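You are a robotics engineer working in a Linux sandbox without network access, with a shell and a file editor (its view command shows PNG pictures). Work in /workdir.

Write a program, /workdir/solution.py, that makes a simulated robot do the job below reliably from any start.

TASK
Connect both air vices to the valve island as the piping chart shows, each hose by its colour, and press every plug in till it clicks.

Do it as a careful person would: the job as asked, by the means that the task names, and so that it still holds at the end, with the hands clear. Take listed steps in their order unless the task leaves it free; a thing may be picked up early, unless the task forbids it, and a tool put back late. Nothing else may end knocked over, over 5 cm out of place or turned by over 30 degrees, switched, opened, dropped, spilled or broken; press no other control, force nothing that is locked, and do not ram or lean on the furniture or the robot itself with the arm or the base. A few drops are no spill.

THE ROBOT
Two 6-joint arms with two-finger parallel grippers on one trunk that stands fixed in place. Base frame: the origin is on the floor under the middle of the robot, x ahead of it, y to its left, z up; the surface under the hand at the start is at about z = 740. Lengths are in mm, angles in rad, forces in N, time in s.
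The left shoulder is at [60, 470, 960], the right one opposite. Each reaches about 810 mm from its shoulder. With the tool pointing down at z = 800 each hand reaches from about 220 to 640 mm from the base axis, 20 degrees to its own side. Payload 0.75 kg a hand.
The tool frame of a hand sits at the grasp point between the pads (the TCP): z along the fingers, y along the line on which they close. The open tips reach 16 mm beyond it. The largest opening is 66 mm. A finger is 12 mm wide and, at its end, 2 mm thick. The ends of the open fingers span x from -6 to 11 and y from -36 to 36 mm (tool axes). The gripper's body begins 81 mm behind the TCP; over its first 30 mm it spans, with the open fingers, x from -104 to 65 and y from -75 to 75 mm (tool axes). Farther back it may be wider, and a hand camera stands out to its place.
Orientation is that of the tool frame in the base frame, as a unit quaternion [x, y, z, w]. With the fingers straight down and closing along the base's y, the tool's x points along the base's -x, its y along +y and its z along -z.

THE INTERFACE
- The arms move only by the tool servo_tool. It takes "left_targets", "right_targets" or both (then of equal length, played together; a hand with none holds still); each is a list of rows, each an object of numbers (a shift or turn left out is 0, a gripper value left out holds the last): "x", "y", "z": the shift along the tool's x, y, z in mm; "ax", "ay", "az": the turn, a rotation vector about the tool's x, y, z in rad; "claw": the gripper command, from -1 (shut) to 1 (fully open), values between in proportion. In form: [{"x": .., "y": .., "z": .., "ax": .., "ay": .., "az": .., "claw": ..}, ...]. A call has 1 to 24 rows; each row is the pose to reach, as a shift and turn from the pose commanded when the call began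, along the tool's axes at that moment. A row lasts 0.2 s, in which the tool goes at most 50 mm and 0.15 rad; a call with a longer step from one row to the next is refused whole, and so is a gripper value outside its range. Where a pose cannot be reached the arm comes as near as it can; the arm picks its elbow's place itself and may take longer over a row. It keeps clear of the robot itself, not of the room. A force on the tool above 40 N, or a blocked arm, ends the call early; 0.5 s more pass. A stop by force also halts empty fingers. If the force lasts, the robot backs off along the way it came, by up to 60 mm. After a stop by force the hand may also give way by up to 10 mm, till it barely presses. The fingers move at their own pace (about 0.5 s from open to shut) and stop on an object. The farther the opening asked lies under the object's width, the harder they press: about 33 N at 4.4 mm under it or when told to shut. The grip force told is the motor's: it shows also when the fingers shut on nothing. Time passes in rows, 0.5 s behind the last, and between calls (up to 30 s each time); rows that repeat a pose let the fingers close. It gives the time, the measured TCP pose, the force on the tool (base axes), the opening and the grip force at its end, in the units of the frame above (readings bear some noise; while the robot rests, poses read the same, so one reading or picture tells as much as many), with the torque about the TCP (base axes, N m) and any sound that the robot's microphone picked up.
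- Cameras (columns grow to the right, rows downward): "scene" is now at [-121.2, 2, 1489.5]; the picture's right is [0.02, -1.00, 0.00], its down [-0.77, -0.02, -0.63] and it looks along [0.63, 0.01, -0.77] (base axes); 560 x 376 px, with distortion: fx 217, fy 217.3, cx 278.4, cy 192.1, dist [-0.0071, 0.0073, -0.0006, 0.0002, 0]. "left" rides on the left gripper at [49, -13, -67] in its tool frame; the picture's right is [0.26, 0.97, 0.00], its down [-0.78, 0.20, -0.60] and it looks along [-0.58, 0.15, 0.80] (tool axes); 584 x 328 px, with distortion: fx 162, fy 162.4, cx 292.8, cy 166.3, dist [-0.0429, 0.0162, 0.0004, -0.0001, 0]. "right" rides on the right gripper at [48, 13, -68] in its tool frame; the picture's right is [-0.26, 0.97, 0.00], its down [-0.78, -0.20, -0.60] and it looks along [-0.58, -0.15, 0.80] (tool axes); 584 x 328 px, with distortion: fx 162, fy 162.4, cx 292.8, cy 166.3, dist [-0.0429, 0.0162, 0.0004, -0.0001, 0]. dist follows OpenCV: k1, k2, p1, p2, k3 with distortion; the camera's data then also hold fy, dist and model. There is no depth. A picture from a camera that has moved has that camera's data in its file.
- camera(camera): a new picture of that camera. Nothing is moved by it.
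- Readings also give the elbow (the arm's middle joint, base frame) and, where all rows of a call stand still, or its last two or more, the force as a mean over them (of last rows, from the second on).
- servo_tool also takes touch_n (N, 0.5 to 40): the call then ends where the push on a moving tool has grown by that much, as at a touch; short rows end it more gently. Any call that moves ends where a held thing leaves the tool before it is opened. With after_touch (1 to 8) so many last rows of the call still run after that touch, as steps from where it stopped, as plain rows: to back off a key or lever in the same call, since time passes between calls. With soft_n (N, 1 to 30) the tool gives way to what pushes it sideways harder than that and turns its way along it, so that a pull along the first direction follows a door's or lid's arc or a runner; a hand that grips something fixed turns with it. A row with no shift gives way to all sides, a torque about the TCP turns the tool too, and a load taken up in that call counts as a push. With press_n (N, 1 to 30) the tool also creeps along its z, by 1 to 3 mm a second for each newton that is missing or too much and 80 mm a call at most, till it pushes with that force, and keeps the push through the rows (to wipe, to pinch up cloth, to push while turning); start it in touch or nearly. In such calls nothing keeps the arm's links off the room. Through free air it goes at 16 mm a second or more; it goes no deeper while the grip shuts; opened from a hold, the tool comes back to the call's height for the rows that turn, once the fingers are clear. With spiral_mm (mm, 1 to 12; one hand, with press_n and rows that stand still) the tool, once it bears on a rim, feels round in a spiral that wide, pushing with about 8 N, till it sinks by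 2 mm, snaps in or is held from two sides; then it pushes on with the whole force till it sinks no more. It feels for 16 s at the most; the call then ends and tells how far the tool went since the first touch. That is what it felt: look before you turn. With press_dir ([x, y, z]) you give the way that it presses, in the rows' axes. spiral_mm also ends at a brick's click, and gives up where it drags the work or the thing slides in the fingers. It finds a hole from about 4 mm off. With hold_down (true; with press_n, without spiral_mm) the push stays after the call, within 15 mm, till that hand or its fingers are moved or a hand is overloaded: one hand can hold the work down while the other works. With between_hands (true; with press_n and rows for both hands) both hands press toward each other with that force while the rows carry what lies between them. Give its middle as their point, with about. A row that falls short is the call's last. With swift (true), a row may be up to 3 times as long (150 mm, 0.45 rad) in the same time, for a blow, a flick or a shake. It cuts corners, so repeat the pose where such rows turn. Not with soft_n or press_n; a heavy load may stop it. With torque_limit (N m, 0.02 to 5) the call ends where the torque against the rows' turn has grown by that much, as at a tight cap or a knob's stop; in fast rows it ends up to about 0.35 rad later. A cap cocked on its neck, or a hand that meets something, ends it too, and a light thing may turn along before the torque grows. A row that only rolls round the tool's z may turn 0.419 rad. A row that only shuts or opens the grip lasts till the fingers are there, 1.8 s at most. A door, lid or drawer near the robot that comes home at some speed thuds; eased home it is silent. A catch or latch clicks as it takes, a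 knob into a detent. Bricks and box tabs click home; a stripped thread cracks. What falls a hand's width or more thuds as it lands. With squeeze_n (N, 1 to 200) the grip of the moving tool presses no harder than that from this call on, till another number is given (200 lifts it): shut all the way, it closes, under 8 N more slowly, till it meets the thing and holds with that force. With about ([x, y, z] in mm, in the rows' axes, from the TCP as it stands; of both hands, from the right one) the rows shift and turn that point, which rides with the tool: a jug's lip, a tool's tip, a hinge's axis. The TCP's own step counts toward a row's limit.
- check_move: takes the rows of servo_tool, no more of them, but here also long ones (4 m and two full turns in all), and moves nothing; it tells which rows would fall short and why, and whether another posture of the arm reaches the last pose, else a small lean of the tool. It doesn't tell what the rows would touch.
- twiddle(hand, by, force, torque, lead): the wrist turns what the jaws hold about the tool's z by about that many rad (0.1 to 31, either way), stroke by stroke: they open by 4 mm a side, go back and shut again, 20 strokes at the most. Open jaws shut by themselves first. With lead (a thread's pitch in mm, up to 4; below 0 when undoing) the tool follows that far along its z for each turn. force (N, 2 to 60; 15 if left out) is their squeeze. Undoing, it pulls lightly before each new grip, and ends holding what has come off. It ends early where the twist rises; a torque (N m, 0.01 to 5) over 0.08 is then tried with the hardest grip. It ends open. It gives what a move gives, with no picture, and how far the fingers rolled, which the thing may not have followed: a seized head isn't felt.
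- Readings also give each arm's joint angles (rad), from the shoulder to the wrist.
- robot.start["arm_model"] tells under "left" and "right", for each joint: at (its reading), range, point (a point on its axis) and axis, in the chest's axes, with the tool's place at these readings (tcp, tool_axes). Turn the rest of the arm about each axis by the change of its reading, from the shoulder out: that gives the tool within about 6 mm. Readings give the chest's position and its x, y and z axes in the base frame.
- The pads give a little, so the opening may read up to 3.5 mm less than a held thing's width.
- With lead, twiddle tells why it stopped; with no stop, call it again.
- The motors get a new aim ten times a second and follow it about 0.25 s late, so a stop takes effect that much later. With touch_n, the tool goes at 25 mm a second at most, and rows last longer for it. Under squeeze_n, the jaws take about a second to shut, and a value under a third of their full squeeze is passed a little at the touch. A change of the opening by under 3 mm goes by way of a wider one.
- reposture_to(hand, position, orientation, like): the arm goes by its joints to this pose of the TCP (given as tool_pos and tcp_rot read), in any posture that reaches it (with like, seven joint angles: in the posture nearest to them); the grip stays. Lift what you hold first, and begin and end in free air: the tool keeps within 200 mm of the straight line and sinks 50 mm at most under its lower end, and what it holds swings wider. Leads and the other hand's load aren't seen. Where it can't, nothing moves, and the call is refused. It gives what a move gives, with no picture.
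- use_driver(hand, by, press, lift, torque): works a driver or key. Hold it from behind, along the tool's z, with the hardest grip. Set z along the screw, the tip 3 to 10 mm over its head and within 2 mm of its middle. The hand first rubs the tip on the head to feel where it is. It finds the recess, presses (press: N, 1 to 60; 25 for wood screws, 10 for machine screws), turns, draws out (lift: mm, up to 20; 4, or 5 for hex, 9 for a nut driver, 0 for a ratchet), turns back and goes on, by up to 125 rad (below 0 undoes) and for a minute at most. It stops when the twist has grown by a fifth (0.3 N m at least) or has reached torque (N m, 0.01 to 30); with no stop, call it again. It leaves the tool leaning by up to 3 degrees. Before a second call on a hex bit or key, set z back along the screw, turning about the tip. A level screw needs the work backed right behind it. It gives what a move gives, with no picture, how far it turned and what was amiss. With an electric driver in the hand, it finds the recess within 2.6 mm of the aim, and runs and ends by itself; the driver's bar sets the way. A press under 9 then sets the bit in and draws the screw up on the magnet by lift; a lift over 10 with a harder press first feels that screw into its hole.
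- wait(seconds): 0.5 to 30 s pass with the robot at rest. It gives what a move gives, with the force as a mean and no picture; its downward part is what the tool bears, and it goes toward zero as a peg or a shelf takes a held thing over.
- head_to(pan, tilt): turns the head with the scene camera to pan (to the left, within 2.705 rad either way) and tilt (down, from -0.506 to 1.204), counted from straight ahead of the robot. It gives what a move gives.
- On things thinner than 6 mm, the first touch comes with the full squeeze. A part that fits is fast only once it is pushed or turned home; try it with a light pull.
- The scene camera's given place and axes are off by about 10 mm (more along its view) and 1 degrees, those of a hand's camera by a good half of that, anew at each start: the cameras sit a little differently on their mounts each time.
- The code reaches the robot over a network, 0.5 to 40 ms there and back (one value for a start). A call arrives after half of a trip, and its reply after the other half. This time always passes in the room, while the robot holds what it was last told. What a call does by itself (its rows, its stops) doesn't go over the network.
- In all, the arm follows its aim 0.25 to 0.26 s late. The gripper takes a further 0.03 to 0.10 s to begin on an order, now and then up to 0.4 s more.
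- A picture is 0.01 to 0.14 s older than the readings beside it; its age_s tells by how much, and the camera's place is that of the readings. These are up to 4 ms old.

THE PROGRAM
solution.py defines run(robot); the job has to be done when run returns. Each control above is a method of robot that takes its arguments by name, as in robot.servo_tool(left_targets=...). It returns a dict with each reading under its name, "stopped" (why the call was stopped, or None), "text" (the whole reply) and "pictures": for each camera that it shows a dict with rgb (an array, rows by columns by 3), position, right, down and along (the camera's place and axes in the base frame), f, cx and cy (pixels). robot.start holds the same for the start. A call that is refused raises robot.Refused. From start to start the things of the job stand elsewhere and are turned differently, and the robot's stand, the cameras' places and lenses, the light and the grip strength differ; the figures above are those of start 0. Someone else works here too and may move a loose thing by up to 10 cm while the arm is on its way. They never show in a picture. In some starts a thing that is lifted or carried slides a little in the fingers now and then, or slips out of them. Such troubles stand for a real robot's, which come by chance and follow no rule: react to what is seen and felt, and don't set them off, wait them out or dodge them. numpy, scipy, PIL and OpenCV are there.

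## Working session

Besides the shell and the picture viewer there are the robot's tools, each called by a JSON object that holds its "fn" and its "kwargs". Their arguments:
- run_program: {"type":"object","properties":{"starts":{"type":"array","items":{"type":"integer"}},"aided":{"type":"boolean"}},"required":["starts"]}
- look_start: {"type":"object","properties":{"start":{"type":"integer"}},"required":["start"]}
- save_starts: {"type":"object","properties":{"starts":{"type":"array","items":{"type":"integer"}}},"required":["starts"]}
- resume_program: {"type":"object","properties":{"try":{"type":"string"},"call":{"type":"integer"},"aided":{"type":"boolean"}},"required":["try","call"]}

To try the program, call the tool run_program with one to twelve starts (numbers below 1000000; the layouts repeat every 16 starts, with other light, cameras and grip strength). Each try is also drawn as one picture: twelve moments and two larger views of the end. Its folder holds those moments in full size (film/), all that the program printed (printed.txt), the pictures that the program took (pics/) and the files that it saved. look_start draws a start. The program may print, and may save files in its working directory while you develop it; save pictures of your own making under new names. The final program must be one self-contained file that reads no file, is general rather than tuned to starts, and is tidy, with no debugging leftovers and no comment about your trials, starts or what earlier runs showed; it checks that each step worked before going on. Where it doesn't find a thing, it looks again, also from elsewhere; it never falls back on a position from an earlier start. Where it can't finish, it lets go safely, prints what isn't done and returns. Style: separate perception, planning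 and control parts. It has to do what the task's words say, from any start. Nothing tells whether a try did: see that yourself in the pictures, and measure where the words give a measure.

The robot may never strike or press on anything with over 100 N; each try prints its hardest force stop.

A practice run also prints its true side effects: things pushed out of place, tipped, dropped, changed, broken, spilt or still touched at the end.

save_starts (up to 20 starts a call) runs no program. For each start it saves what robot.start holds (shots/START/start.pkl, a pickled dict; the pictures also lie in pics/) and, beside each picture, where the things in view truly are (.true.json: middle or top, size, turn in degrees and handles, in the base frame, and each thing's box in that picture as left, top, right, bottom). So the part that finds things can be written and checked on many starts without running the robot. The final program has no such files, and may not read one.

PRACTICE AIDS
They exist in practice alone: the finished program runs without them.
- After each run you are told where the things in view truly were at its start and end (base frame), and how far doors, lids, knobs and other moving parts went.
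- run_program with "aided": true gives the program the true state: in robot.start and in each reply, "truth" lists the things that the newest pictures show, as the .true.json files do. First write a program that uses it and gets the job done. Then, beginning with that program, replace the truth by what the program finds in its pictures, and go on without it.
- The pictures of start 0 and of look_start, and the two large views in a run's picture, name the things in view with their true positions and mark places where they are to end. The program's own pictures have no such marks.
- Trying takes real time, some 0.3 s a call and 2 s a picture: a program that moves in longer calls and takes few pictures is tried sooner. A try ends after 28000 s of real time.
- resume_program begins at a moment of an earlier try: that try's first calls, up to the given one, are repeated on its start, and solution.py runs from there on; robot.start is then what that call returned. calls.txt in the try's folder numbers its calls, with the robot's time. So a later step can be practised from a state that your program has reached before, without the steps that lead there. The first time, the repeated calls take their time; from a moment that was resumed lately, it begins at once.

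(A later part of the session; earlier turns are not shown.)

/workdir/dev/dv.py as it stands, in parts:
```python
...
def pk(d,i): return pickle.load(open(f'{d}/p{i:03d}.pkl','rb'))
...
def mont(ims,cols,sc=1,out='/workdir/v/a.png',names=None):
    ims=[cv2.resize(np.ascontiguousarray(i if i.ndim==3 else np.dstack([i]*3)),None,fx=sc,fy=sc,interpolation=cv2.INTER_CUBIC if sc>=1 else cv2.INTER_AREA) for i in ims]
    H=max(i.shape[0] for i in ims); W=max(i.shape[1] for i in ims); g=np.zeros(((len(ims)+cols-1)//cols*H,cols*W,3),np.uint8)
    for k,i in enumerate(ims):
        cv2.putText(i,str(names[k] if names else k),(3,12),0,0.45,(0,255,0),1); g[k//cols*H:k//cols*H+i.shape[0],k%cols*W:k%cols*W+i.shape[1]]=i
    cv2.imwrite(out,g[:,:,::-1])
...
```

```bash
cd /workdir && grep -B9 -A3 -m1 "was refused" runs/017_start4/printed.txt | cut -c1-260; echo; grep -B2 "was refused" runs/017_start4/printed.txt | cut -c1-200 | tail -28; echo; grep -B9 -A2 -m1 "was refused" runs/017_start11/printed.txt | cut -c1-260
```

```text
[354 p108 t585] hold held [-0.67  0.    9.74] lean 25.4 y 0.00 world [510.14 315.85 861.44] tilt 0 true[510. 316. 862.] tilt 1 match 0.79 w 17.0
[354 p108 t585] mouth shift [-0.36  0.17 -0.1 ] at [508.83 315.64 822.9 ]
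[358 p108 t593] over tip-mouth(fwd,left,up) [-0.14  0.51  6.19] tilt 0 w 17.0
    call 359 servo_tool ['heard: snap']
[359 p108 t605] felt tip-mouth(fwd,left,up) [  3.17  -0.76 -10.52] tilt 3 w 17.0 F [-1.1, -0.8, 0.2] click True the left tool went since the first touch: [0.6, -0.1, -7.7] stopped in row 4 (left hand): it sank and bears again, or is held from two 
[359 p108 t605] pressed tip-mouth(fwd,left,up) [  3.17  -0.76 -10.52] tilt 3 w 17.0 F [-1.1, -0.8, 0.2] click True the left tool went since the first touch: [0.6, -0.1, -7.7] stopped in row 4 (left hand): it sank and bears again, or is held from two 
A blue plug has clicked into CLAMP 1.
[385 p117 t635] look views 9 seated [0.87, 0.89, 0.64, 0.9, 0.89] b0.64 CLAMP 1 [363  68 755]52 | b0.69 CLAMP 2 A2 | y0.76 [ 234 -107  748]90 [273 316 748]90 | y0.63 OPEN 1 B1
[385 p117 t635] step blue [363.  68. 755.] -> A1 left lean 25 side [-0.61 -0.15  0.77] w 34.0 reach 11.0 heading 0 cost 2.9
Setback: a move of the left arm was refused: row 1 steps farther than a row can; nothing moved.
[436 p134 t694] look views 17 seated [0.91, 0.93, 0.77, 0.92, 0.95] b0.73 CLAMP 1 [363  69 755]52 | b0.79 CLAMP 2 A2 | y0.76 [ 235 -107  748]90 [273 317 748]90 | y0.71 OPEN 1 B1
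[436 p134 t694] step blue [363.  69. 755.] -> A1 left lean 25 side [-0.62 -0.15  0.77] w 34.0 reach 11.0 heading 0 cost 4.4
Setback: a move of the left arm was refused: row 1 steps farther than a row can; nothing moved.

[385 p117 t635] look views 9 seated [0.87, 0.89, 0.64, 0.9, 0.89] b0.64 CLAMP 1 [363  68 755]52 | b0.69 CLAMP 2 A2 | y0.76 [ 234 -107  748]90 [273 316 748]90 | y0.63 OPEN 1 B1
[385 p117 t635] step blue [363.  68. 755.] -> A1 left lean 25 side [-0.61 -0.15  0.77] w 34.0 reach 11.0 heading 0 cost 2.9
Setback: a move of the left arm was refused: row 1 steps farther than a row can; nothing moved.
[436 p134 t694] look views 17 seated [0.91, 0.93, 0.77, 0.92, 0.95] b0.73 CLAMP 1 [363  69 755]52 | b0.79 CLAMP 2 A2 | y0.76 [ 235 -107  748]90 [273 317 748]90 | y0.71 OPEN 1 B1
[436 p134 t694] step blue [363.  69. 755.] -> A1 left lean 25 side [-0.62 -0.15  0.77] w 34.0 reach 11.0 heading 0 cost 4.4
Setback: a move of the left arm was refused: row 1 steps farther than a row can; nothing moved.
[487 p151 t758] look views 17 seated [0.92, 0.93, 0.76, 0.92, 0.94] b0.74 CLAMP 1 [364  69 755]52 | b0.79 CLAMP 2 A2 | y0.75 [ 235 -107  748]90 [273 316 748]90 | y0.72 OPEN 1 B1
[487 p151 t758] step blue [364.  69. 755.] -> A1 left lean 25 side [-0.62 -0.16  0.77] w 34.0 reach 11.0 heading 0 cost 5.9
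Setback: a move of the left arm was refused: row 1 steps farther than a row can; nothing moved.
[538 p168 t823] look views 17 seated [0.91, 0.93, 0.77, 0.93, 0.94] b0.73 CLAMP 1 [363  69 755]52 | b0.79 A2 CLAMP 2 | y0.76 [ 235 -107  748]90 [273 316 748]90 | y0.73 B1 OPEN 1
[538 p168 t823] step blue [363.  69. 755.] -> A1 left lean 25 side [-0.62 -0.16  0.77] w 34.0 reach 11.0 heading 0 cost 7.4
Setback: a move of the left arm was refused: row 1 steps farther than a row can; nothing moved.
[589 p185 t889] look views 17 seated [0.92, 0.93, 0.76, 0.91, 0.94] b0.72 CLAMP 1 [364  69 755]52 | b0.78 A2 CLAMP 2 | y0.74 [273 316 748]90 [ 235 -107  748]90 | y0.72 OPEN 1 B1
[589 p185 t889] step blue [364.  69. 755.] -> A1 left lean 25 side [-0.62 -0.16  0.77] w 34.0 reach 11.0 heading 0 cost 8.9
Setback: a move of the left arm was refused: row 1 steps farther than a row can; nothing moved.
[640 p202 t954] look views 17 seated [0.91, 0.93, 0.78, 0.93, 0.94] b0.72 CLAMP 1 [363  69 755]52 | b0.77 CLAMP 2 A2 | y0.75 [ 235 -107  748]90 [273 317 748]90 | y0.73 B1 OPEN 1
[640 p202 t954] step blue [363.  69. 755.] -> A1 left lean 25 side [-0.62 -0.15  0.77] w 34.0 reach 11.0 heading 0 cost 10.4
Setback: a move of the left arm was refused: row 1 steps farther than a row can; nothing moved.
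[691 p219 t1020] look views 17 seated [0.91, 0.94, 0.77, 0.92, 0.95] b0.73 CLAMP 1 [364  69 755]52 | b0.79 A2 CLAMP 2 | y0.75 [ 235 -107  748]90 [273 317 748]90 | y0.72 OPEN 1 B1
[691 p219 t1020] step blue [364.  69. 755.] -> A1 left lean 25 side [-0.62 -0.16  0.77] w 34.0 reach 11.0 heading 0 cost 11.9
Setback: a move of the left arm was refused: row 1 steps farther than a row can; nothing moved.
[742 p236 t1085] look views 17 seated [0.92, 0.93, 0.77, 0.92, 0.95] b0.73 CLAMP 1 [363  69 755]52 | b0.80 CLAMP 2 A2 | y0.75 [ 235 -107  748]90 [273 316 748]90 | y0.72 B1 OPEN 1
[742 p236 t1085] step blue [363.  69. 755.] -> A1 left lean 25 side [-0.62 -0.15  0.77] w 34.0 reach 11.0 heading 0 cost 13.4
Setback: a move of the left arm was refused: row 1 steps farther than a row can; nothing moved.

[91 p37 t143] hold held [ 1.6  -0.   11.57] lean 35.0 y -0.00 world [ 504.54 -306.05  859.68] tilt 0 true[ 510. -295.  861.] tilt 1 match 0.81 w 17.0
[91 p37 t143] mouth shift [-1.36 -0.61 -0.73] at [ 503.28 -305.9   822.27]
[92 p37 t145] over tip-mouth(fwd,left,up) [-0.49  0.1   6.1 ] tilt 0 w 17.0
    call 93 servo_tool ['heard: snap']
[93 p37 t160] felt tip-mouth(fwd,left,up) [  1.38  -0.39 -10.31] tilt 3 w 17.0 F [0.1, 0.6, -0.8] click True the right tool went since the first touch: [-0.5, -0.3, -4.8] stopped in row 4 (right hand): it sank and bears again, or is held from two
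[93 p37 t160] pressed tip-mouth(fwd,left,up) [  1.38  -0.39 -10.31] tilt 3 w 17.0 F [0.1, 0.6, -0.8] click True the right tool went since the first touch: [-0.5, -0.3, -4.8] stopped in row 4 (right hand): it sank and bears again, or is held from two
A blue plug has clicked into CLAMP 2.
[119 p46 t189] look views 9 seated [0.89] b0.78 [282 234 748]90 [ 238 -189  748]90 | b0.72 CLAMP 2 [400 -68 759]37 | y0.81 [328  19 748]90 [ 307 -406  748]90 | y0.61 [ 421 -377  748]90 [407  48 748]90
[119 p46 t189] step blue [400. -68. 759.] -> A2 right lean 35 side [-0.8   0.17  0.58] w 34.0 reach 11.0 heading 0 cost 2.9
Setback: a move of the right arm was refused: row 1 steps farther than a row can; nothing moved.
[170 p63 t253] look views 17 seated [0.93] b0.80 CLAMP 2 [400 -68 759]37 | b0.77 [282 234 748]90 [ 238 -189  748]90 | y0.79 [329  19 748]90 [ 307 -406  748]90 | y0.65 [ 421 -377  748]90 [408  48 748]90
[170 p63 t253] step blue [400. -68. 759.] -> A2 right lean 35 side [-0.73  0.33  0.59] w 34.0 reach 11.0 heading 0 cost 6.0
```

```bash
cd /workdir && cat > dev/blk.py <<'E'
import sys,re
# print the step blocks of a log that hold a pattern
d,pat=sys.argv[1:3]; L=open(d+'/printed.txt').read().split('\n'); B=[]
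for l in L:
    if '] step ' in l or not B: B.append([])
    B[-1].append(l)
for b in B:
    if any(re.search(pat,l) for l in b):
        for l in b:
            if '] look ' in l or '] mouth ' in l: continue
            l=re.sub(r'the (left|right) tool went since the first touch:','went',l); l=re.sub(r'stopped in row \d+ \(\w+ hand\):','',l); l=re.sub(r'\s+',' ',l).replace('tip-mouth(fwd,left,up)','')
            print(l[:int(sys.argv[3]) if len(sys.argv)>3 else 150])
        print()
E
for s in 13 14 15; do echo == $s; python3 dev/blk.py runs/017_start$s "did not click"; done
```

```text
== 13
[436 p130 t734] step blue [313. 291. 748.] -> CLAMP 1 left lean 35 side [-0.01 0. 1. ] w 34.0 reach 7.9 heading 0 cost 3.1
[438 p131 t744] aim [313.51 291.26 747.38] tilt 87 ax [ 0.09 0.99 -0.05] true[305. 294. 748.] tilt 90 match 0.86 rev 0.68
[442 p132 t750] aim [313.5 291.42 747.95] tilt 88 ax [ 0.1 0.99 -0.04] true[305. 294. 748.] tilt 90 match 0.89 rev 0.72
[445 p132 t756] down err(tool) [-1.02 -0.99 1.08] dz -1.5 reach 7.9 lean 35 w 34.3
[446 p132 t758] shut held [ 3.54 0. 10.33] lean 35.0 y 0.00 w 17.0
[452 p133 t772] hold held [-7.15 0. 30.51] lean 35.0 y 0.00 world [539.87 210.31 873.12] tilt 0 true[510. 215. 873.] tilt 57 match 0.57 w 14.9
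[455 p134 t776] hold held [-5.38 0. 28.32] lean 35.0 y 0.00 world [514.53 211.62 859.65] tilt 0 true[487. 216. 860.] tilt 57 match 0.51 w 14.9
[456 p134 t778] over  [-0.58 0.24 5.91] tilt 0 w 14.9
[457 p134 t797] felt  [ -6.44 0.41 -23.26] tilt 1 w 14.9 F [-6.8, -1.0, 15.8] click False went [-5.6, -0.4, -4.5]
[461 p135 t802] hold held [-6.28 0. 29.17] lean 35.0 y 0.00 world [519.19 211.02 876.26] tilt 0 true[491. 216. 877.] tilt 55 match 0.51 w 14.9
[463 p136 t804] hold held [-5.35 0. 27.98] lean 35.0 y 0.00 world [517.01 209.77 861.01] tilt 0 true[490. 214. 861.] tilt 55 match 0.51 w 14.9
[467 p136 t813] over  [ 0.38 -0.44 6.04] tilt 0 w 14.9
[468 p136 t828] felt  [-11.61 1.88 -33.6 ] tilt 0 w 14.9 F [-2.6, 1.5, 2.5] click False went [-11.1, 1.5, -15.1] it sank and bears again, or is held f
[472 p137 t834] hold held [-5.44 0. 27.06] lean 35.0 y 0.00 world [517.32 209.89 877.56] tilt 0 true[491. 214. 877.] tilt 53 match 0.53 w 14.9
[475 p138 t838] hold held [-3.62 0. 25.19] lean 35.0 y 0.00 world [515.82 210.25 861.67] tilt 0 true[492. 215. 862.] tilt 53 match 0.53 w 14.9
[481 p138 t850] over  [0.13 0.94 5.93] tilt 0 w 14.9
[482 p138 t869] felt  [ -8.16 -2.54 -22.28] tilt 1 w 14.9 F [-2.2, -7.2, 10.0] click False went [-8.0, -4.2, -6.5]
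Setback: the plug did not click home.

[536 p155 t938] step blue [304. 310. 748.] -> CLAMP 1 left lean 35 side [-0.01 -0. 1. ] w 34.0 reach 7.9 heading 0 cost 4.1
[538 p156 t956] aim [304.68 310.41 749.56] tilt 86 ax [-0.18 0.98 0.07] true[296. 313. 750.] tilt 96 match 0.86 rev 0.68
[541 p157 t960] aim [304.87 310.58 750.27] tilt 85 ax [-0.18 0.98 0.08] true[296. 313. 750.] tilt 96 match 0.87 rev 0.71
[547 p157 t972] down err(tool) [-0.6 1.09 1.52] dz -1.6 reach 7.9 lean 35 w 34.1
[548 p157 t974] shut held [ 3.1 -0. 10.2] lean 34.9 y 0.00 w 17.0
[554 p158 t988] hold held [ 1.36 0. 12.42] lean 34.9 y 0.00 world [520.79 210.35 876.92] tilt 0 true[509. 215. 876.] tilt 7 match 0.65 w 17.0
[556 p159 t990] hold held [ 1.01 0. 12.79] lean 34.9 y 0.00 world [518.8 209.96 862.13] tilt 0 true[507. 215. 862.] tilt 6 match 0.65 w 17.0
[557 p159 t992] over  [-0.65 -0.27 5.73] tilt 0 w 17.0
[558 p159 t1005] felt  [-10.08 1.99 -10.13] tilt 1 w 17.0 F [-2.4, 2.0, 1.8] click False went [-11.0, 1.8, -11.3] it sank and bears again, or is held 
[562 p160 t1010] hold held [ 0.81 -0. 12.29] lean 34.9 y 0.00 world [518.12 210.44 876.51] tilt 0 true[506. 215. 876.] tilt 10 match 0.63 w 17.0
[564 p161 t1012] hold held [-0.14 -0. 13.57] lean 34.9 y 0.00 world [519.65 210.39 861.96] tilt 0 true[506. 215. 861.] tilt 9 match 0.61 w 17.0
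[570 p161 t1025] over  [-0.49 -0.72 6.06] tilt 0 w 17.0
[571 p161 t1038] felt  [-6.56 -7.85 -9.7 ] tilt 1 w 17.0 F [-2.6, 1.4, 0.5] click False went [-6.8, -6.8, -10.9] it sank and bears again, or is held f
[574 p162 t1041] hold held [-1.96 0. 13.5 ] lean 34.9 y 0.00 world [519.94 212.19 876.51] tilt 0 true[505. 217. 875.] tilt 20 match 0.60 w 17.0
[576 p163 t1043] hold held [-2.4 0. 13.87] lean 34.9 y 0.00 world [517.91 209.18 862.81] tilt 0 true[502. 214. 861.] tilt 20 match 0.58 w 17.0
[582 p163 t1056] over  [ 0.12 -0.95 6.17] tilt 0 w 17.0
[583 p163 t1070] felt  [-12.3 1.78 -21.23] tilt 1 w 17.0 F [-0.6, 0.9, 0.5] click False went [-11.1, 3.4, -13.5] it sank and bears again, or is held f
Setback: the plug did not click home.

== 14
[408 p111 t701] step blue [335. -66. 748.] -> CLAMP 2 right lean 25 side [-0.01 -0. 1. ] w 34.0 reach 7.9 heading 5 cost 3.2
[410 p112 t711] aim [335.45 -66.93 748.3 ] tilt 89 ax [ 0.01 -1. 0.03] true[326. -70. 748.] tilt 90 match 0.87 rev 0.67
[414 p113 t717] aim [335.36 -67.49 748.4 ] tilt 89 ax [ 0.02 -1. 0.01] true[326. -70. 748.] tilt 90 match 0.88 rev 0.74
[419 p113 t728] down err(tool) [ 0.16 -2.94 2.17] dz -1.9 reach 7.9 lean 25 w 33.9
[420 p113 t729] shut held [2.74 0. 9.01] lean 25.0 y -0.00 w 17.1
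[426 p114 t743] hold held [ 1.93 -0. 11.65] lean 25.0 y -0.00 world [ 573.82 -140.35 875.66] tilt 0 true[ 563. -145. 874.] tilt 1 match 0.77 w 17.1
[428 p115 t745] hold held [ 2.09 -0. 11.45] lean 25.0 y -0.00 world [ 571.11 -139.37 860.57] tilt 0 true[ 560. -144. 859.] tilt 1 match 0.77 w 17.1
[434 p115 t756] over  [ 0.73 -0.42 4.58] tilt 0 w 17.1
[435 p115 t774] felt  [ 3.33 2.65 -0.69] tilt 2 w 15.0 F [-2.9, 1.5, 11.5] click False went [-0.3, 1.7, -2.6]
[439 p116 t779] hold held [ 0.34 -0. 10.99] lean 25.0 y -0.00 world [ 573.38 -141.54 876.46] tilt 0 true[ 563. -146. 876.] tilt 7 match 0.79 w 15.0
[442 p117 t783] hold held [-0.06 -0. 11.58] lean 25.0 y -0.00 world [ 573.07 -141.71 861.46] tilt 0 true[ 562. -146. 860.] tilt 7 match 0.79 w 15.0
[448 p117 t795] over  [-0.58 -1.3 4.9 ] tilt 0 w 15.0
[449 p117 t813] felt  [ 1.08 -11.01 0.59] tilt 3 w 14.7 F [9.0, 10.8, 9.9] click False went [0.6, -10.8, -0.6]
[453 p118 t818] hold held [ 0.18 -0. 11.11] lean 25.0 y -0.00 world [ 571.41 -142.28 875.42] tilt 0 true[ 561. -147. 875.] tilt 8 match 0.79 w 14.7
[456 p119 t822] hold held [-0.14 -0. 11.49] lean 25.0 y -0.00 world [ 571.62 -140.68 861.7 ] tilt 0 true[ 560. -145. 861.] tilt 8 match 0.79 w 14.7
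[460 p119 t830] over  [0.31 0.25 6.34] tilt 0 w 14.7
[461 p119 t848] felt  [-1.57 -7.25 0.81] tilt 3 w 14.7 F [3.5, 5.9, 11.3] click False went [-3.7, -8.6, -0.5]
Setback: the plug did not click home.

== 15
[228 p72 t376] step blue [312. 13. 751.] -> A1 left lean 35 side [-0.33 -0.68 0.66] w 34.0 reach 10.8 heading 0 cost 2.5
[230 p73 t388] aim [311.81 12.34 751.43] tilt 44 ax [ 0.05 -0.69 -0.72] true[321. 13. 748.] tilt 90 match 0.65 rev 0.63
[233 p74 t392] aim [311.56 9.98 754.47] tilt 44 ax [ 0.03 -0.69 -0.72] true[321. 13. 748.] tilt 90 match 0.70 rev 0.67
[236 p74 t398] down err(tool) [-1.27 0.02 -0.32] dz 0.6 reach 11.0 lean 35 w 34.0
[237 p74 t400] shut held [6.01 0. 8.9 ] lean 34.9 y 0.00 w 15.3
[243 p75 t412] hold held [-2.51 -0. 26.35] lean 34.9 y 0.00 world [520.49 190. 850.44] tilt 0 true[517. 188. 852.] tilt 49 match 0.64 w 15.3
[245 p76 t414] hold held [-1.58 -0. 24.83] lean 34.9 y 0.00 world [501.87 190.84 839.48] tilt 0 true[500. 189. 841.] tilt 48 match 0.57 w 15.3
[251 p76 t427] over  [-0.63 0.82 5.84] tilt 0 w 15.3
[252 p76 t442] felt  [-12.21 4.64 -22.65] tilt 2 w 14.9 F [-2.7, -0.6, 2.8] click False went [-12.1, 4.1, -11.6] it sank and bears again, or is held f
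[256 p77 t447] hold held [-2.49 0. 25.87] lean 34.9 y 0.00 world [502.38 189.96 853.75] tilt 0 true[499. 188. 855.] tilt 53 match 0.58 w 14.9
[258 p78 t449] hold held [-2.92 -0. 26.36] lean 34.9 y 0.00 world [501.9 190.24 837.78] tilt 0 true[498. 189. 839.] tilt 53 match 0.58 w 14.9
[259 p78 t451] over  [ 0.4 -0.18 6.34] tilt 0 w 14.9
[260 p78 t467] felt  [ -8.97 -1.14 -21.79] tilt 2 w 14.9 F [-1.8, -0.1, 1.4] click False went [-9.7, 0.4, -8.6] it sank and bears again, or is held fr
[263 p79 t470] hold held [-3.23 -0. 25.55] lean 34.9 y 0.00 world [501.62 190.74 854.54] tilt 0 true[498. 189. 855.] tilt 50 match 0.58 w 14.9
[265 p80 t473] hold held [-1.71 0. 23.57] lean 34.9 y 0.00 world [497.87 190.58 839.25] tilt 0 true[497. 189. 840.] tilt 50 match 0.59 w 14.9
[270 p80 t483] over  [-0.36 0.45 5.77] tilt 0 w 14.9
[271 p80 t502] felt  [ -7.29 5.17 -18.15] tilt 1 w 14.9 F [-2.4, 2.0, 7.9] click False went [-6.6, 3.4, -6.6]
Setback: the plug did not click home.
```

```bash
cd /workdir && for s in 5 8; do echo == $s; python3 dev/blk.py runs/017_start$s "did not click|slipped"; done
```

```text
== 5
[127 p46 t194] step yellow [448. 21. 755.] -> B2 right lean 25 side [-0.84 -0.02 0.55] w 34.0 reach 7.4 heading 0 cost 4.0
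[129 p47 t207] aim [447.3 20.69 755.62] tilt 51 ax [-0.42 0.65 -0.63] true[445. 16. 756.] tilt 51 match 0.84 rev 0.66
[132 p48 t210] aim [446.44 20.73 756.41] tilt 51 ax [-0.43 0.64 -0.63] true[445. 16. 756.] tilt 51 match 0.83 rev 0.70
[135 p48 t217] down err(tool) [-0.13 0.45 1.59] dz -0.9 reach 9.5 lean 25 w 34.1
[136 p48 t218] shut held [ 2.93 -0. 7.65] lean 25.1 y -0.00 w 15.2
[141 p49 t228] hold held [2.34 0. 9.64] lean 25.1 y -0.00 world [515.47 -60.97 852.33] tilt 0 true[513. -67. 854.] tilt 1 match 0.74 w 15.2
[143 p50 t230] hold held [2.77 0. 8.41] lean 25.1 y -0.00 world [511.72 -62.38 838.69] tilt 0 true[511. -68. 840.] tilt 1 match 0.73 w 15.2
[149 p50 t242] over  [ 0.4 -0.79 5.1 ] tilt 0 w 15.2
[150 p50 t260] felt  [ 2.06 0.53 -0.15] tilt 3 w 15.0 F [6.5, 14.6, 7.5] click False went [-0.8, -1.6, -0.8]
[154 p51 t265] hold held [ 2.46 -0. 8.91] lean 25.1 y -0.00 world [514.33 -63.7 853. ] tilt 0 true[513. -70. 854.] tilt 2 match 0.75 w 15.0
[156 p52 t267] hold held [2.64 0. 8.33] lean 25.1 y -0.00 world [511.39 -61.72 836.97] tilt 0 true[511. -68. 838.] tilt 3 match 0.72 w 15.0
[161 p52 t277] over  [-0.26 -0.33 6.51] tilt 0 w 15.0
[162 p52 t294] felt  [ 1.05 13.68 -11.81] tilt 1 w 15.0 F [1.6, 0.7, 0.2] click False went [-1.2, 11.2, -11.7] it sank and bears again, or is held fro
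[166 p53 t299] hold held [ 2.23 -0. 9.11] lean 25.1 y -0.00 world [514.48 -63.27 854.06] tilt 0 true[513. -69. 855.] tilt 2 match 0.75 w 15.0
[168 p54 t301] hold held [ 2.47 -0. 8.4 ] lean 25.1 y -0.00 world [512.25 -62.21 838.17] tilt 0 true[511. -68. 839.] tilt 3 match 0.72 w 15.0
[174 p54 t313] over  [ 0.97 -0.66 5.96] tilt 0 w 15.0
[175 p54 t331] felt  [4.04 1.73 0.3 ] tilt 3 w 15.0 F [0.4, 9.2, 13.5] click False went [1.0, -0.7, -0.4]
Setback: the plug did not click home.

== 8
[73 p33 t92] step yellow [433. 153. 748.] -> OPEN 1 left lean 25 side [-0.01 -0. 1. ] w 34.0 reach 7.9 heading -30 cost 3.1
[75 p34 t109] aim [432.8 153.85 748.98] tilt 85 ax [-0.13 0.99 0.09] true[432. 152. 748.] tilt 90 match 0.86 rev 0.70
[79 p35 t116] aim [433.84 154.48 748.16] tilt 85 ax [-0.12 0.99 0.08] true[432. 152. 748.] tilt 90 match 0.89 rev 0.75
[86 p35 t131] down err(tool) [ 1.16 -1.93 3.22] dz -2.5 reach 7.9 lean 25 w 33.9
[87 p35 t132] shut held [0.9 0. 7.7] lean 25.6 y 0.00 w 17.1
[93 p36 t145] hold held [ 0.01 -0. 8.92] lean 25.6 y 0.00 world [562.42 349. 876.6 ] tilt 0 true[562. 345. 876.] tilt 1 match 0.71 w 17.1
[95 p37 t148] hold held [-0.01 -0. 8.99] lean 25.6 y 0.00 world [559.87 348.66 861.58] tilt 0 true[560. 345. 861.] tilt 1 match 0.72 w 17.1
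[100 p37 t157] over  [-0.07 0.64 5.66] tilt 0 w 17.1
[101 p37 t169] felt  [-0.8 -0.66 -7.82] tilt 3 w 17.1 F [-2.9, 0.1, -1.0] click False went [-3.7, 0.0, -8.7] it sank and bears again, or is held from 
[106 p37 t174] pressed  [ -2.38 -0.64 -12.11] tilt 3 w 17.1 F [8.5, -3.0, 31.5] click False 
[110 p38 t180] hold held [-4.11 0. 9.93] lean 25.6 y 0.00 world [562.77 349.69 878.98] tilt 0 true[564. 344. 879.] tilt 5 match 0.76 w 15.1
[112 p39 t182] hold held [-4.25 -0. 10.04] lean 25.6 y 0.00 world [561.9 348.7 861.58] tilt 0 true[563. 343. 862.] tilt 5 match 0.77 w 15.1
[118 p39 t194] over  [-0.65 -1.16 5.65] tilt 0 w 15.1
[119 p39 t205] felt  [-1.2 -0.92 -7.32] tilt 3 w 15.1 F [-0.4, -0.5, -3.1] click False went [-3.3, 1.2, -7.7] it sank and bears again, or is held from
[124 p39 t211] pressed  [-1.29 -0.51 -8.73] tilt 3 w 15.1 F [6.4, -3.2, 33.3] click False 
[127 p40 t214] hold held [-4.34 -0. 9.72] lean 25.6 y 0.00 world [558.64 350.18 877.14] tilt 0 true[560. 345. 877.] tilt 8 match 0.77 w 15.1
[129 p41 t217] hold held [-4.44 -0. 9.78] lean 25.6 y 0.00 world [559.62 349.91 862.37] tilt 0 true[561. 345. 863.] tilt 8 match 0.77 w 15.1
[135 p41 t228] over  [-0.37 0.24 6.36] tilt 0 w 15.1
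[136 p41 t241] felt  [-5.07 -0.82 -7.18] tilt 3 w 15.1 F [-0.2, 0.7, -4.1] click False went [-6.8, 1.8, -7.0] it sank and bears again, or is held from
[141 p41 t247] pressed  [-5.1 -0.4 -8.55] tilt 3 w 15.1 F [11.4, -3.8, 33.5] click False 
Setback: the plug did not click home.

[195 p58 t317] step yellow [380. 111. 748.] -> OPEN 2 right lean 25 side [-0.01 0. 1. ] w 34.0 reach 7.9 heading 0 cost 3.8
[198 p59 t349] aim [380.81 111.29 749.4 ] tilt 84 ax [0.19 0.98 0.11] true[383. 108. 749.] tilt 90 match 0.72 rev 0.44
[204 p60 t366] aim [381.78 111.19 747.04] tilt 88 ax [0.18 0.98 0.04] true[383. 108. 749.] tilt 90 match 0.76 rev 0.75
[206 p60 t371] down err(tool) [-2.01 -0.35 1.47] dz -2.2 reach 7.9 lean 25 w 33.9
[207 p60 t377] shut held [ 4.27 -0. 9.16] lean 25.0 y -0.00 w 18.8
[212 p61 t389] hold held [ 3.74 -0. 9.35] lean 25.0 y -0.00 world [ 567.22 -221.9 877.22] tilt 1 true[ 562. -225. 878.] tilt 1 match 0.69 w 18.5
[215 p62 t393] hold held [ 3.47 -0. 9.64] lean 25.0 y -0.00 world [ 565.51 -221.71 861.63] tilt 0 true[ 559. -224. 862.] tilt 1 match 0.69 w 18.8
[221 p62 t405] over  [-0.95 0.67 5.25] tilt 0 w 18.8
[222 p62 t410] felt  [-1.03 0.52 -6.83] tilt 2 w 18.8 F [-3.2, -1.8, 0.7] click False went [-3.7, -1.1, -8.2] it sank and bears again, or is held from
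[227 p62 t416] pressed  [-0.27 -1.37 -8.82] tilt 2 w 18.2 F [5.9, 2.9, 29.6] click False 
[231 p63 t422] hold held [ 4.52 -0. 6.12] lean 25.0 y -0.00 world [ 562.53 -222.87 874.59] tilt 0 true[ 557. -226. 875.] tilt 36 match 0.57 w 17.9
[233 p64 t424] hold held [ 4.21 -0. 6.46] lean 25.0 y -0.00 world [ 566.12 -218.49 861.09] tilt 0 true[ 560. -222. 862.] tilt 36 match 0.56 w 17.9
[237 p64 t432] over  [-0.36 -0.03 6.1 ] tilt 0 w 18.2
[238 p64 t440] felt  [ 6.9 -8.14 -16.03] tilt 2 w 7.0 F [-1.3, -1.4, -1.3] click False went [4.3, -8.6, -7.4] it sank and bears again, or is held from
Setback: the plug has slipped out of the fingers.

[342 p94 t624] step yellow [ 297. -222. 757.] -> B2 right lean 25 side [ 0.03 -0.71 0.71] w 34.0 reach 7.5 heading 0 cost 4.6
[344 p95 t637] aim [ 296.72 -221.28 754.73] tilt 87 ax [-1. 0.05 -0.04] true[ 290. -227. 760.] tilt 102 match 0.78 rev 0.59
[348 p96 t644] aim [ 296.74 -221.17 755.25] tilt 85 ax [-0.99 0.06 -0.08] true[ 290. -227. 760.] tilt 102 match 0.77 rev 0.57
[351 p96 t650] down err(tool) [ 0.39 -0.56 -0.75] dz 0.4 reach 9.4 lean 25 w 34.2
[352 p96 t652] shut held [ 4.76 -0. 10.46] lean 24.7 y -0.00 w 14.6
[358 p97 t663] hold held [ 1.91 -0. 6.6 ] lean 24.7 y -0.00 world [561.13 -13.3 858.62] tilt 0 true[551. -18. 858.] tilt 20 match 0.74 w 14.3
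[360 p98 t666] hold held [1.84 0. 6.68] lean 24.7 y -0.00 world [564.45 -14.91 839. ] tilt 0 true[555. -20. 838.] tilt 20 match 0.73 w 14.3
[361 p98 t668] over  [0.16 0.33 6.02] tilt 0 w 14.3
[362 p98 t683] felt  [ -6.54 7.73 -14.21] tilt 2 w 13.2 F [-3.0, -7.9, 1.9] click False went [-6.1, 2.1, -6.5] it sank and bears again, or is held fro
[366 p99 t689] hold held [ 4.09 0. -0.03] lean 24.7 y -0.00 world [556.68 -12.79 854.32] tilt 0 true[551. -18. 856.] tilt 31 match 0.64 w 13.2
[368 p100 t691] hold held [ 4.13 0. -0.07] lean 24.7 y -0.00 world [562.49 -12.01 838.17] tilt 0 true[557. -17. 840.] tilt 31 match 0.65 w 13.2
[374 p100 t703] over  [-0.63 0.14 5.42] tilt 0 w 13.2
[375 p100 t712] felt  [ 2.55 5.3 -11.36] tilt 2 w 12.9 F [-4.4, -8.5, 2.8] click False went [1.7, 2.3, -6.3] it sank and bears again, or is held from 
[380 p100 t718] pressed  [ 3.43 2.72 -13.82] tilt 2 w 12.9 F [-2.3, -2.4, 33.0] click False 
[383 p101 t722] hold held [-0.82 0. 2.06] lean 24.7 y -0.00 world [567.38 -13.52 855.54] tilt 0 true[556. -18. 858.] tilt 54 match 0.57 w 12.9
[385 p102 t724] hold held [-4.01 0. 5.64] lean 24.7 y -0.00 world [567.8 -12.23 841.71] tilt 0 true[552. -17. 843.] tilt 54 match 0.55 w 12.9
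[386 p102 t726] over  [-0.5 -0.43 5.66] tilt 0 w 12.9
[387 p102 t745] felt  [ 2.5 -2.5 -6.59] tilt 3 w 12.9 F [9.0, 21.9, 9.2] click False went [-0.4, -3.8, -0.4]
 call 389 servo_tool [' the force on the tool passed its limit at 40 N (the readings are from after the stop); the commanded pose is now the measured 
[389 p102 t747] pressed  [ 2.44 -2.94 -7.27] tilt 4 w 12.9 F [-4.2, -7.1, 2.4] click False the force on the tool passed its limit at 40
Setback: the plug did not click home.

[759 p205 t1413] step blue [ 347. -169. 754.] -> CLAMP 2 right lean 25 side [-0.73 -0.14 0.66] w 34.0 reach 10.4 heading 5 cost 1.6
[761 p206 t1421] aim [ 347.66 -169.03 754.66] tilt 50 ax [-0.46 -0.62 -0.64] true[ 342. -172. 755.] tilt 54 match 0.84 rev 0.66
[764 p207 t1426] aim [ 347.24 -168.19 755.16] tilt 50 ax [-0.46 -0.62 -0.64] true[ 342. -172. 755.] tilt 54 match 0.76 rev 0.61
[766 p207 t1430] down err(tool) [ 0.82 -0.1 -0.45] dz 0.2 reach 11.0 lean 25 w 33.9
[767 p207 t1432] shut held [ 3.04 -0. 8.42] lean 25.3 y 0.00 w 16.8
[772 p208 t1442] hold held [2.74 0. 9.43] lean 25.3 y 0.00 world [ 564.04 -138.84 875.82] tilt 0 true[ 558. -144. 876.] tilt 5 match 0.83 w 16.8
[774 p209 t1444] hold held [2.61 0. 9.64] lean 25.3 y 0.00 world [ 566.73 -140.96 863.02] tilt 0 true[ 560. -146. 863.] tilt 5 match 0.82 w 16.8
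[780 p209 t1455] over  [ 0.14 -1.31 5.63] tilt 0 w 15.1
[781 p209 t1473] felt  [ 4.94 11.73 -10.56] tilt 2 w 15.1 F [0.3, 0.7, 0.3] click False went [2.0, 11.4, -10.8] it sank and bears again, or is held fr
[785 p210 t1479] hold held [3.32 0. 8.65] lean 25.3 y 0.00 world [ 562.88 -142.28 876.92] tilt 0 true[ 558. -147. 879.] tilt 18 match 0.77 w 15.1
[787 p211 t1481] hold held [3.48 0. 8.18] lean 25.3 y 0.00 world [ 564.4 -139.29 861.47] tilt 0 true[ 560. -144. 863.] tilt 18 match 0.77 w 15.1
[792 p211 t1491] over  [-0.06 0.57 5.71] tilt 0 w 15.1
[793 p211 t1503] felt  [ 6.91 1.15 -9.87] tilt 3 w 15.1 F [1.0, 1.5, 0.0] click False went [4.4, 0.5, -8.8] it sank and bears again, or is held from t
[796 p212 t1507] hold held [4.07 0. 4.82] lean 25.3 y 0.00 world [ 561.13 -139.99 875.51] tilt 0 true[ 560. -145. 877.] tilt 27 match 0.69 w 15.1
[798 p213 t1509] hold held [4.07 0. 4.76] lean 25.3 y 0.00 world [ 563.95 -141.12 859.84] tilt 0 true[ 563. -145. 861.] tilt 27 match 0.66 w 15.1
[799 p213 t1511] over  [-0.35 -0.11 6.54] tilt 0 w 15.1
[800 p213 t1530] felt  [ 12.2 2.29 -11.95] tilt 3 w 15.1 F [-2.8, -1.2, 11.9] click False went [7.6, 1.1, -2.3]
Setback: the plug did not click home.
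```

```bash
cd /workdir && python3 - <<'E'
exec(open('/workdir/dev/dv.py').read())
L=[(5,50),(5,54),(14,115),(14,119),(13,133),(13,159),(13,163),(8,37),(8,41),(8,62),(8,98),(8,211)]
ims=[];nm=[]
for s,i in L:
    p=pk(f'runs/017_start{s}',i); x0=200 if p['cam']=='left' else 170
    ims.append(p['rgb'][10:290,x0:x0+215]); nm.append(f'{s}/{i} {p["cam"]}')
mont(ims,6,1.25,names=nm)
p=pk('runs/017_start13',163); print(p['truth'])
E
```

```text
[{'name': 'blue air hose', 'centre': [502.0, 78.0, 876.0], 'corners': [[445.0, -51.0, 769.0], [445.0, -51.0, 769.0], [520.0, 209.0, 909.0], [510.0, 214.0, 883.0]], 'top_z': 939.0}, {'name': 'blue hose plug', 'centre': [502.0, 214.0, 861.0], 'size': [16.0, 18.0, 46.0], 'yaw': 1.0, 'tilt': 20, 'foot_top_z': [837.0, 885.0]}, {'name': 'blue hose plug', 'centre': [435.0, -66.0, 755.0], 'size': [16.0, 18.0, 46.0], 'yaw': 167.0, 'tilt': 54, 'foot_top_z': [732.0, 779.0]}, {'name': 'yellow air hose', 'centre': [511.0, -167.0, 930.0], 'corners': [[509.0, -69.0, 836.0], [511.0, -274.0, 859.0], [511.0, -274.0, 859.0], [509.0, -69.0, 836.0]], 'top_z': 987.0}, {'name': 'yellow hose plug', 'centre': [509.0, -68.0, 813.0], 'size': [16.0, 18.0, 46.0], 'yaw': -12.0, 'tilt': 3, 'foot_top_z': [790.0, 837.0]}, {'name': 'yellow hose plug', 'centre': [510.0, -275.0, 836.0], 'size': [16.0, 18.0, 46.0], 'yaw': -98.0, 'tilt': 2, 'foot_top_z': [812.0, 859.0]}, {'name': 'blue air hose', 'centre': [511.0, -101.0, 933.0], 'corners': [[509.0, -15.0, 837.0], [510.0, -195.0, 859.0], [510.0, -195.0, 859.0], [510.0, -16.0, 858.0]], 'top_z': 995.0}, {'name': 'blue hose plug', 'centre': [509.0, -16.0, 814.0], 'size': [16.0, 18.0, 46.0], 'yaw': -18.0, 'tilt': 2, 'foot_top_z': [791.0, 837.0]}, {'name': 'blue hose plug', 'centre': [510.0, -195.0, 836.0], 'size': [16.0, 18.0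, 46.0], 'yaw': -110.0, 'tilt': 0, 'foot_top_z': [813.0, 859.0]}, {'name': 'yellow air hose', 'centre': [512.0, 160.0, 919.0], 'corners': [[510.0, 295.0, 859.0], [510.0, 36.0, 836.0], [510.0, 36.0, 836.0], [510.0, 295.0, 859.0]], 'top_z': 962.0}, {'name': 'yellow hose plug', 'centre': [510.0, 295.0, 836.0], 'size': [16.0, 18.0, 46.0], 'yaw': -55.0, 'tilt': 1, 'foot_top_z': [813.0, 859.0]}, {'name': 'yellow hose plug', 'centre': [510.0, 36.0, 813.0], 'size': [16.0, 18.0, 46.0], 'yaw': -136.0, 'tilt': 1, 'foot_top_z': [790.0, 836.0]}, {'name': 'piping chart', 'centre': [746.0, 15.0, 873.0], 'size': [420.0, 193.0, 265.0], 'yaw': -99.0, 'tilt': 0, 'foot_top_z': [740.0, 1005.0]}]
```

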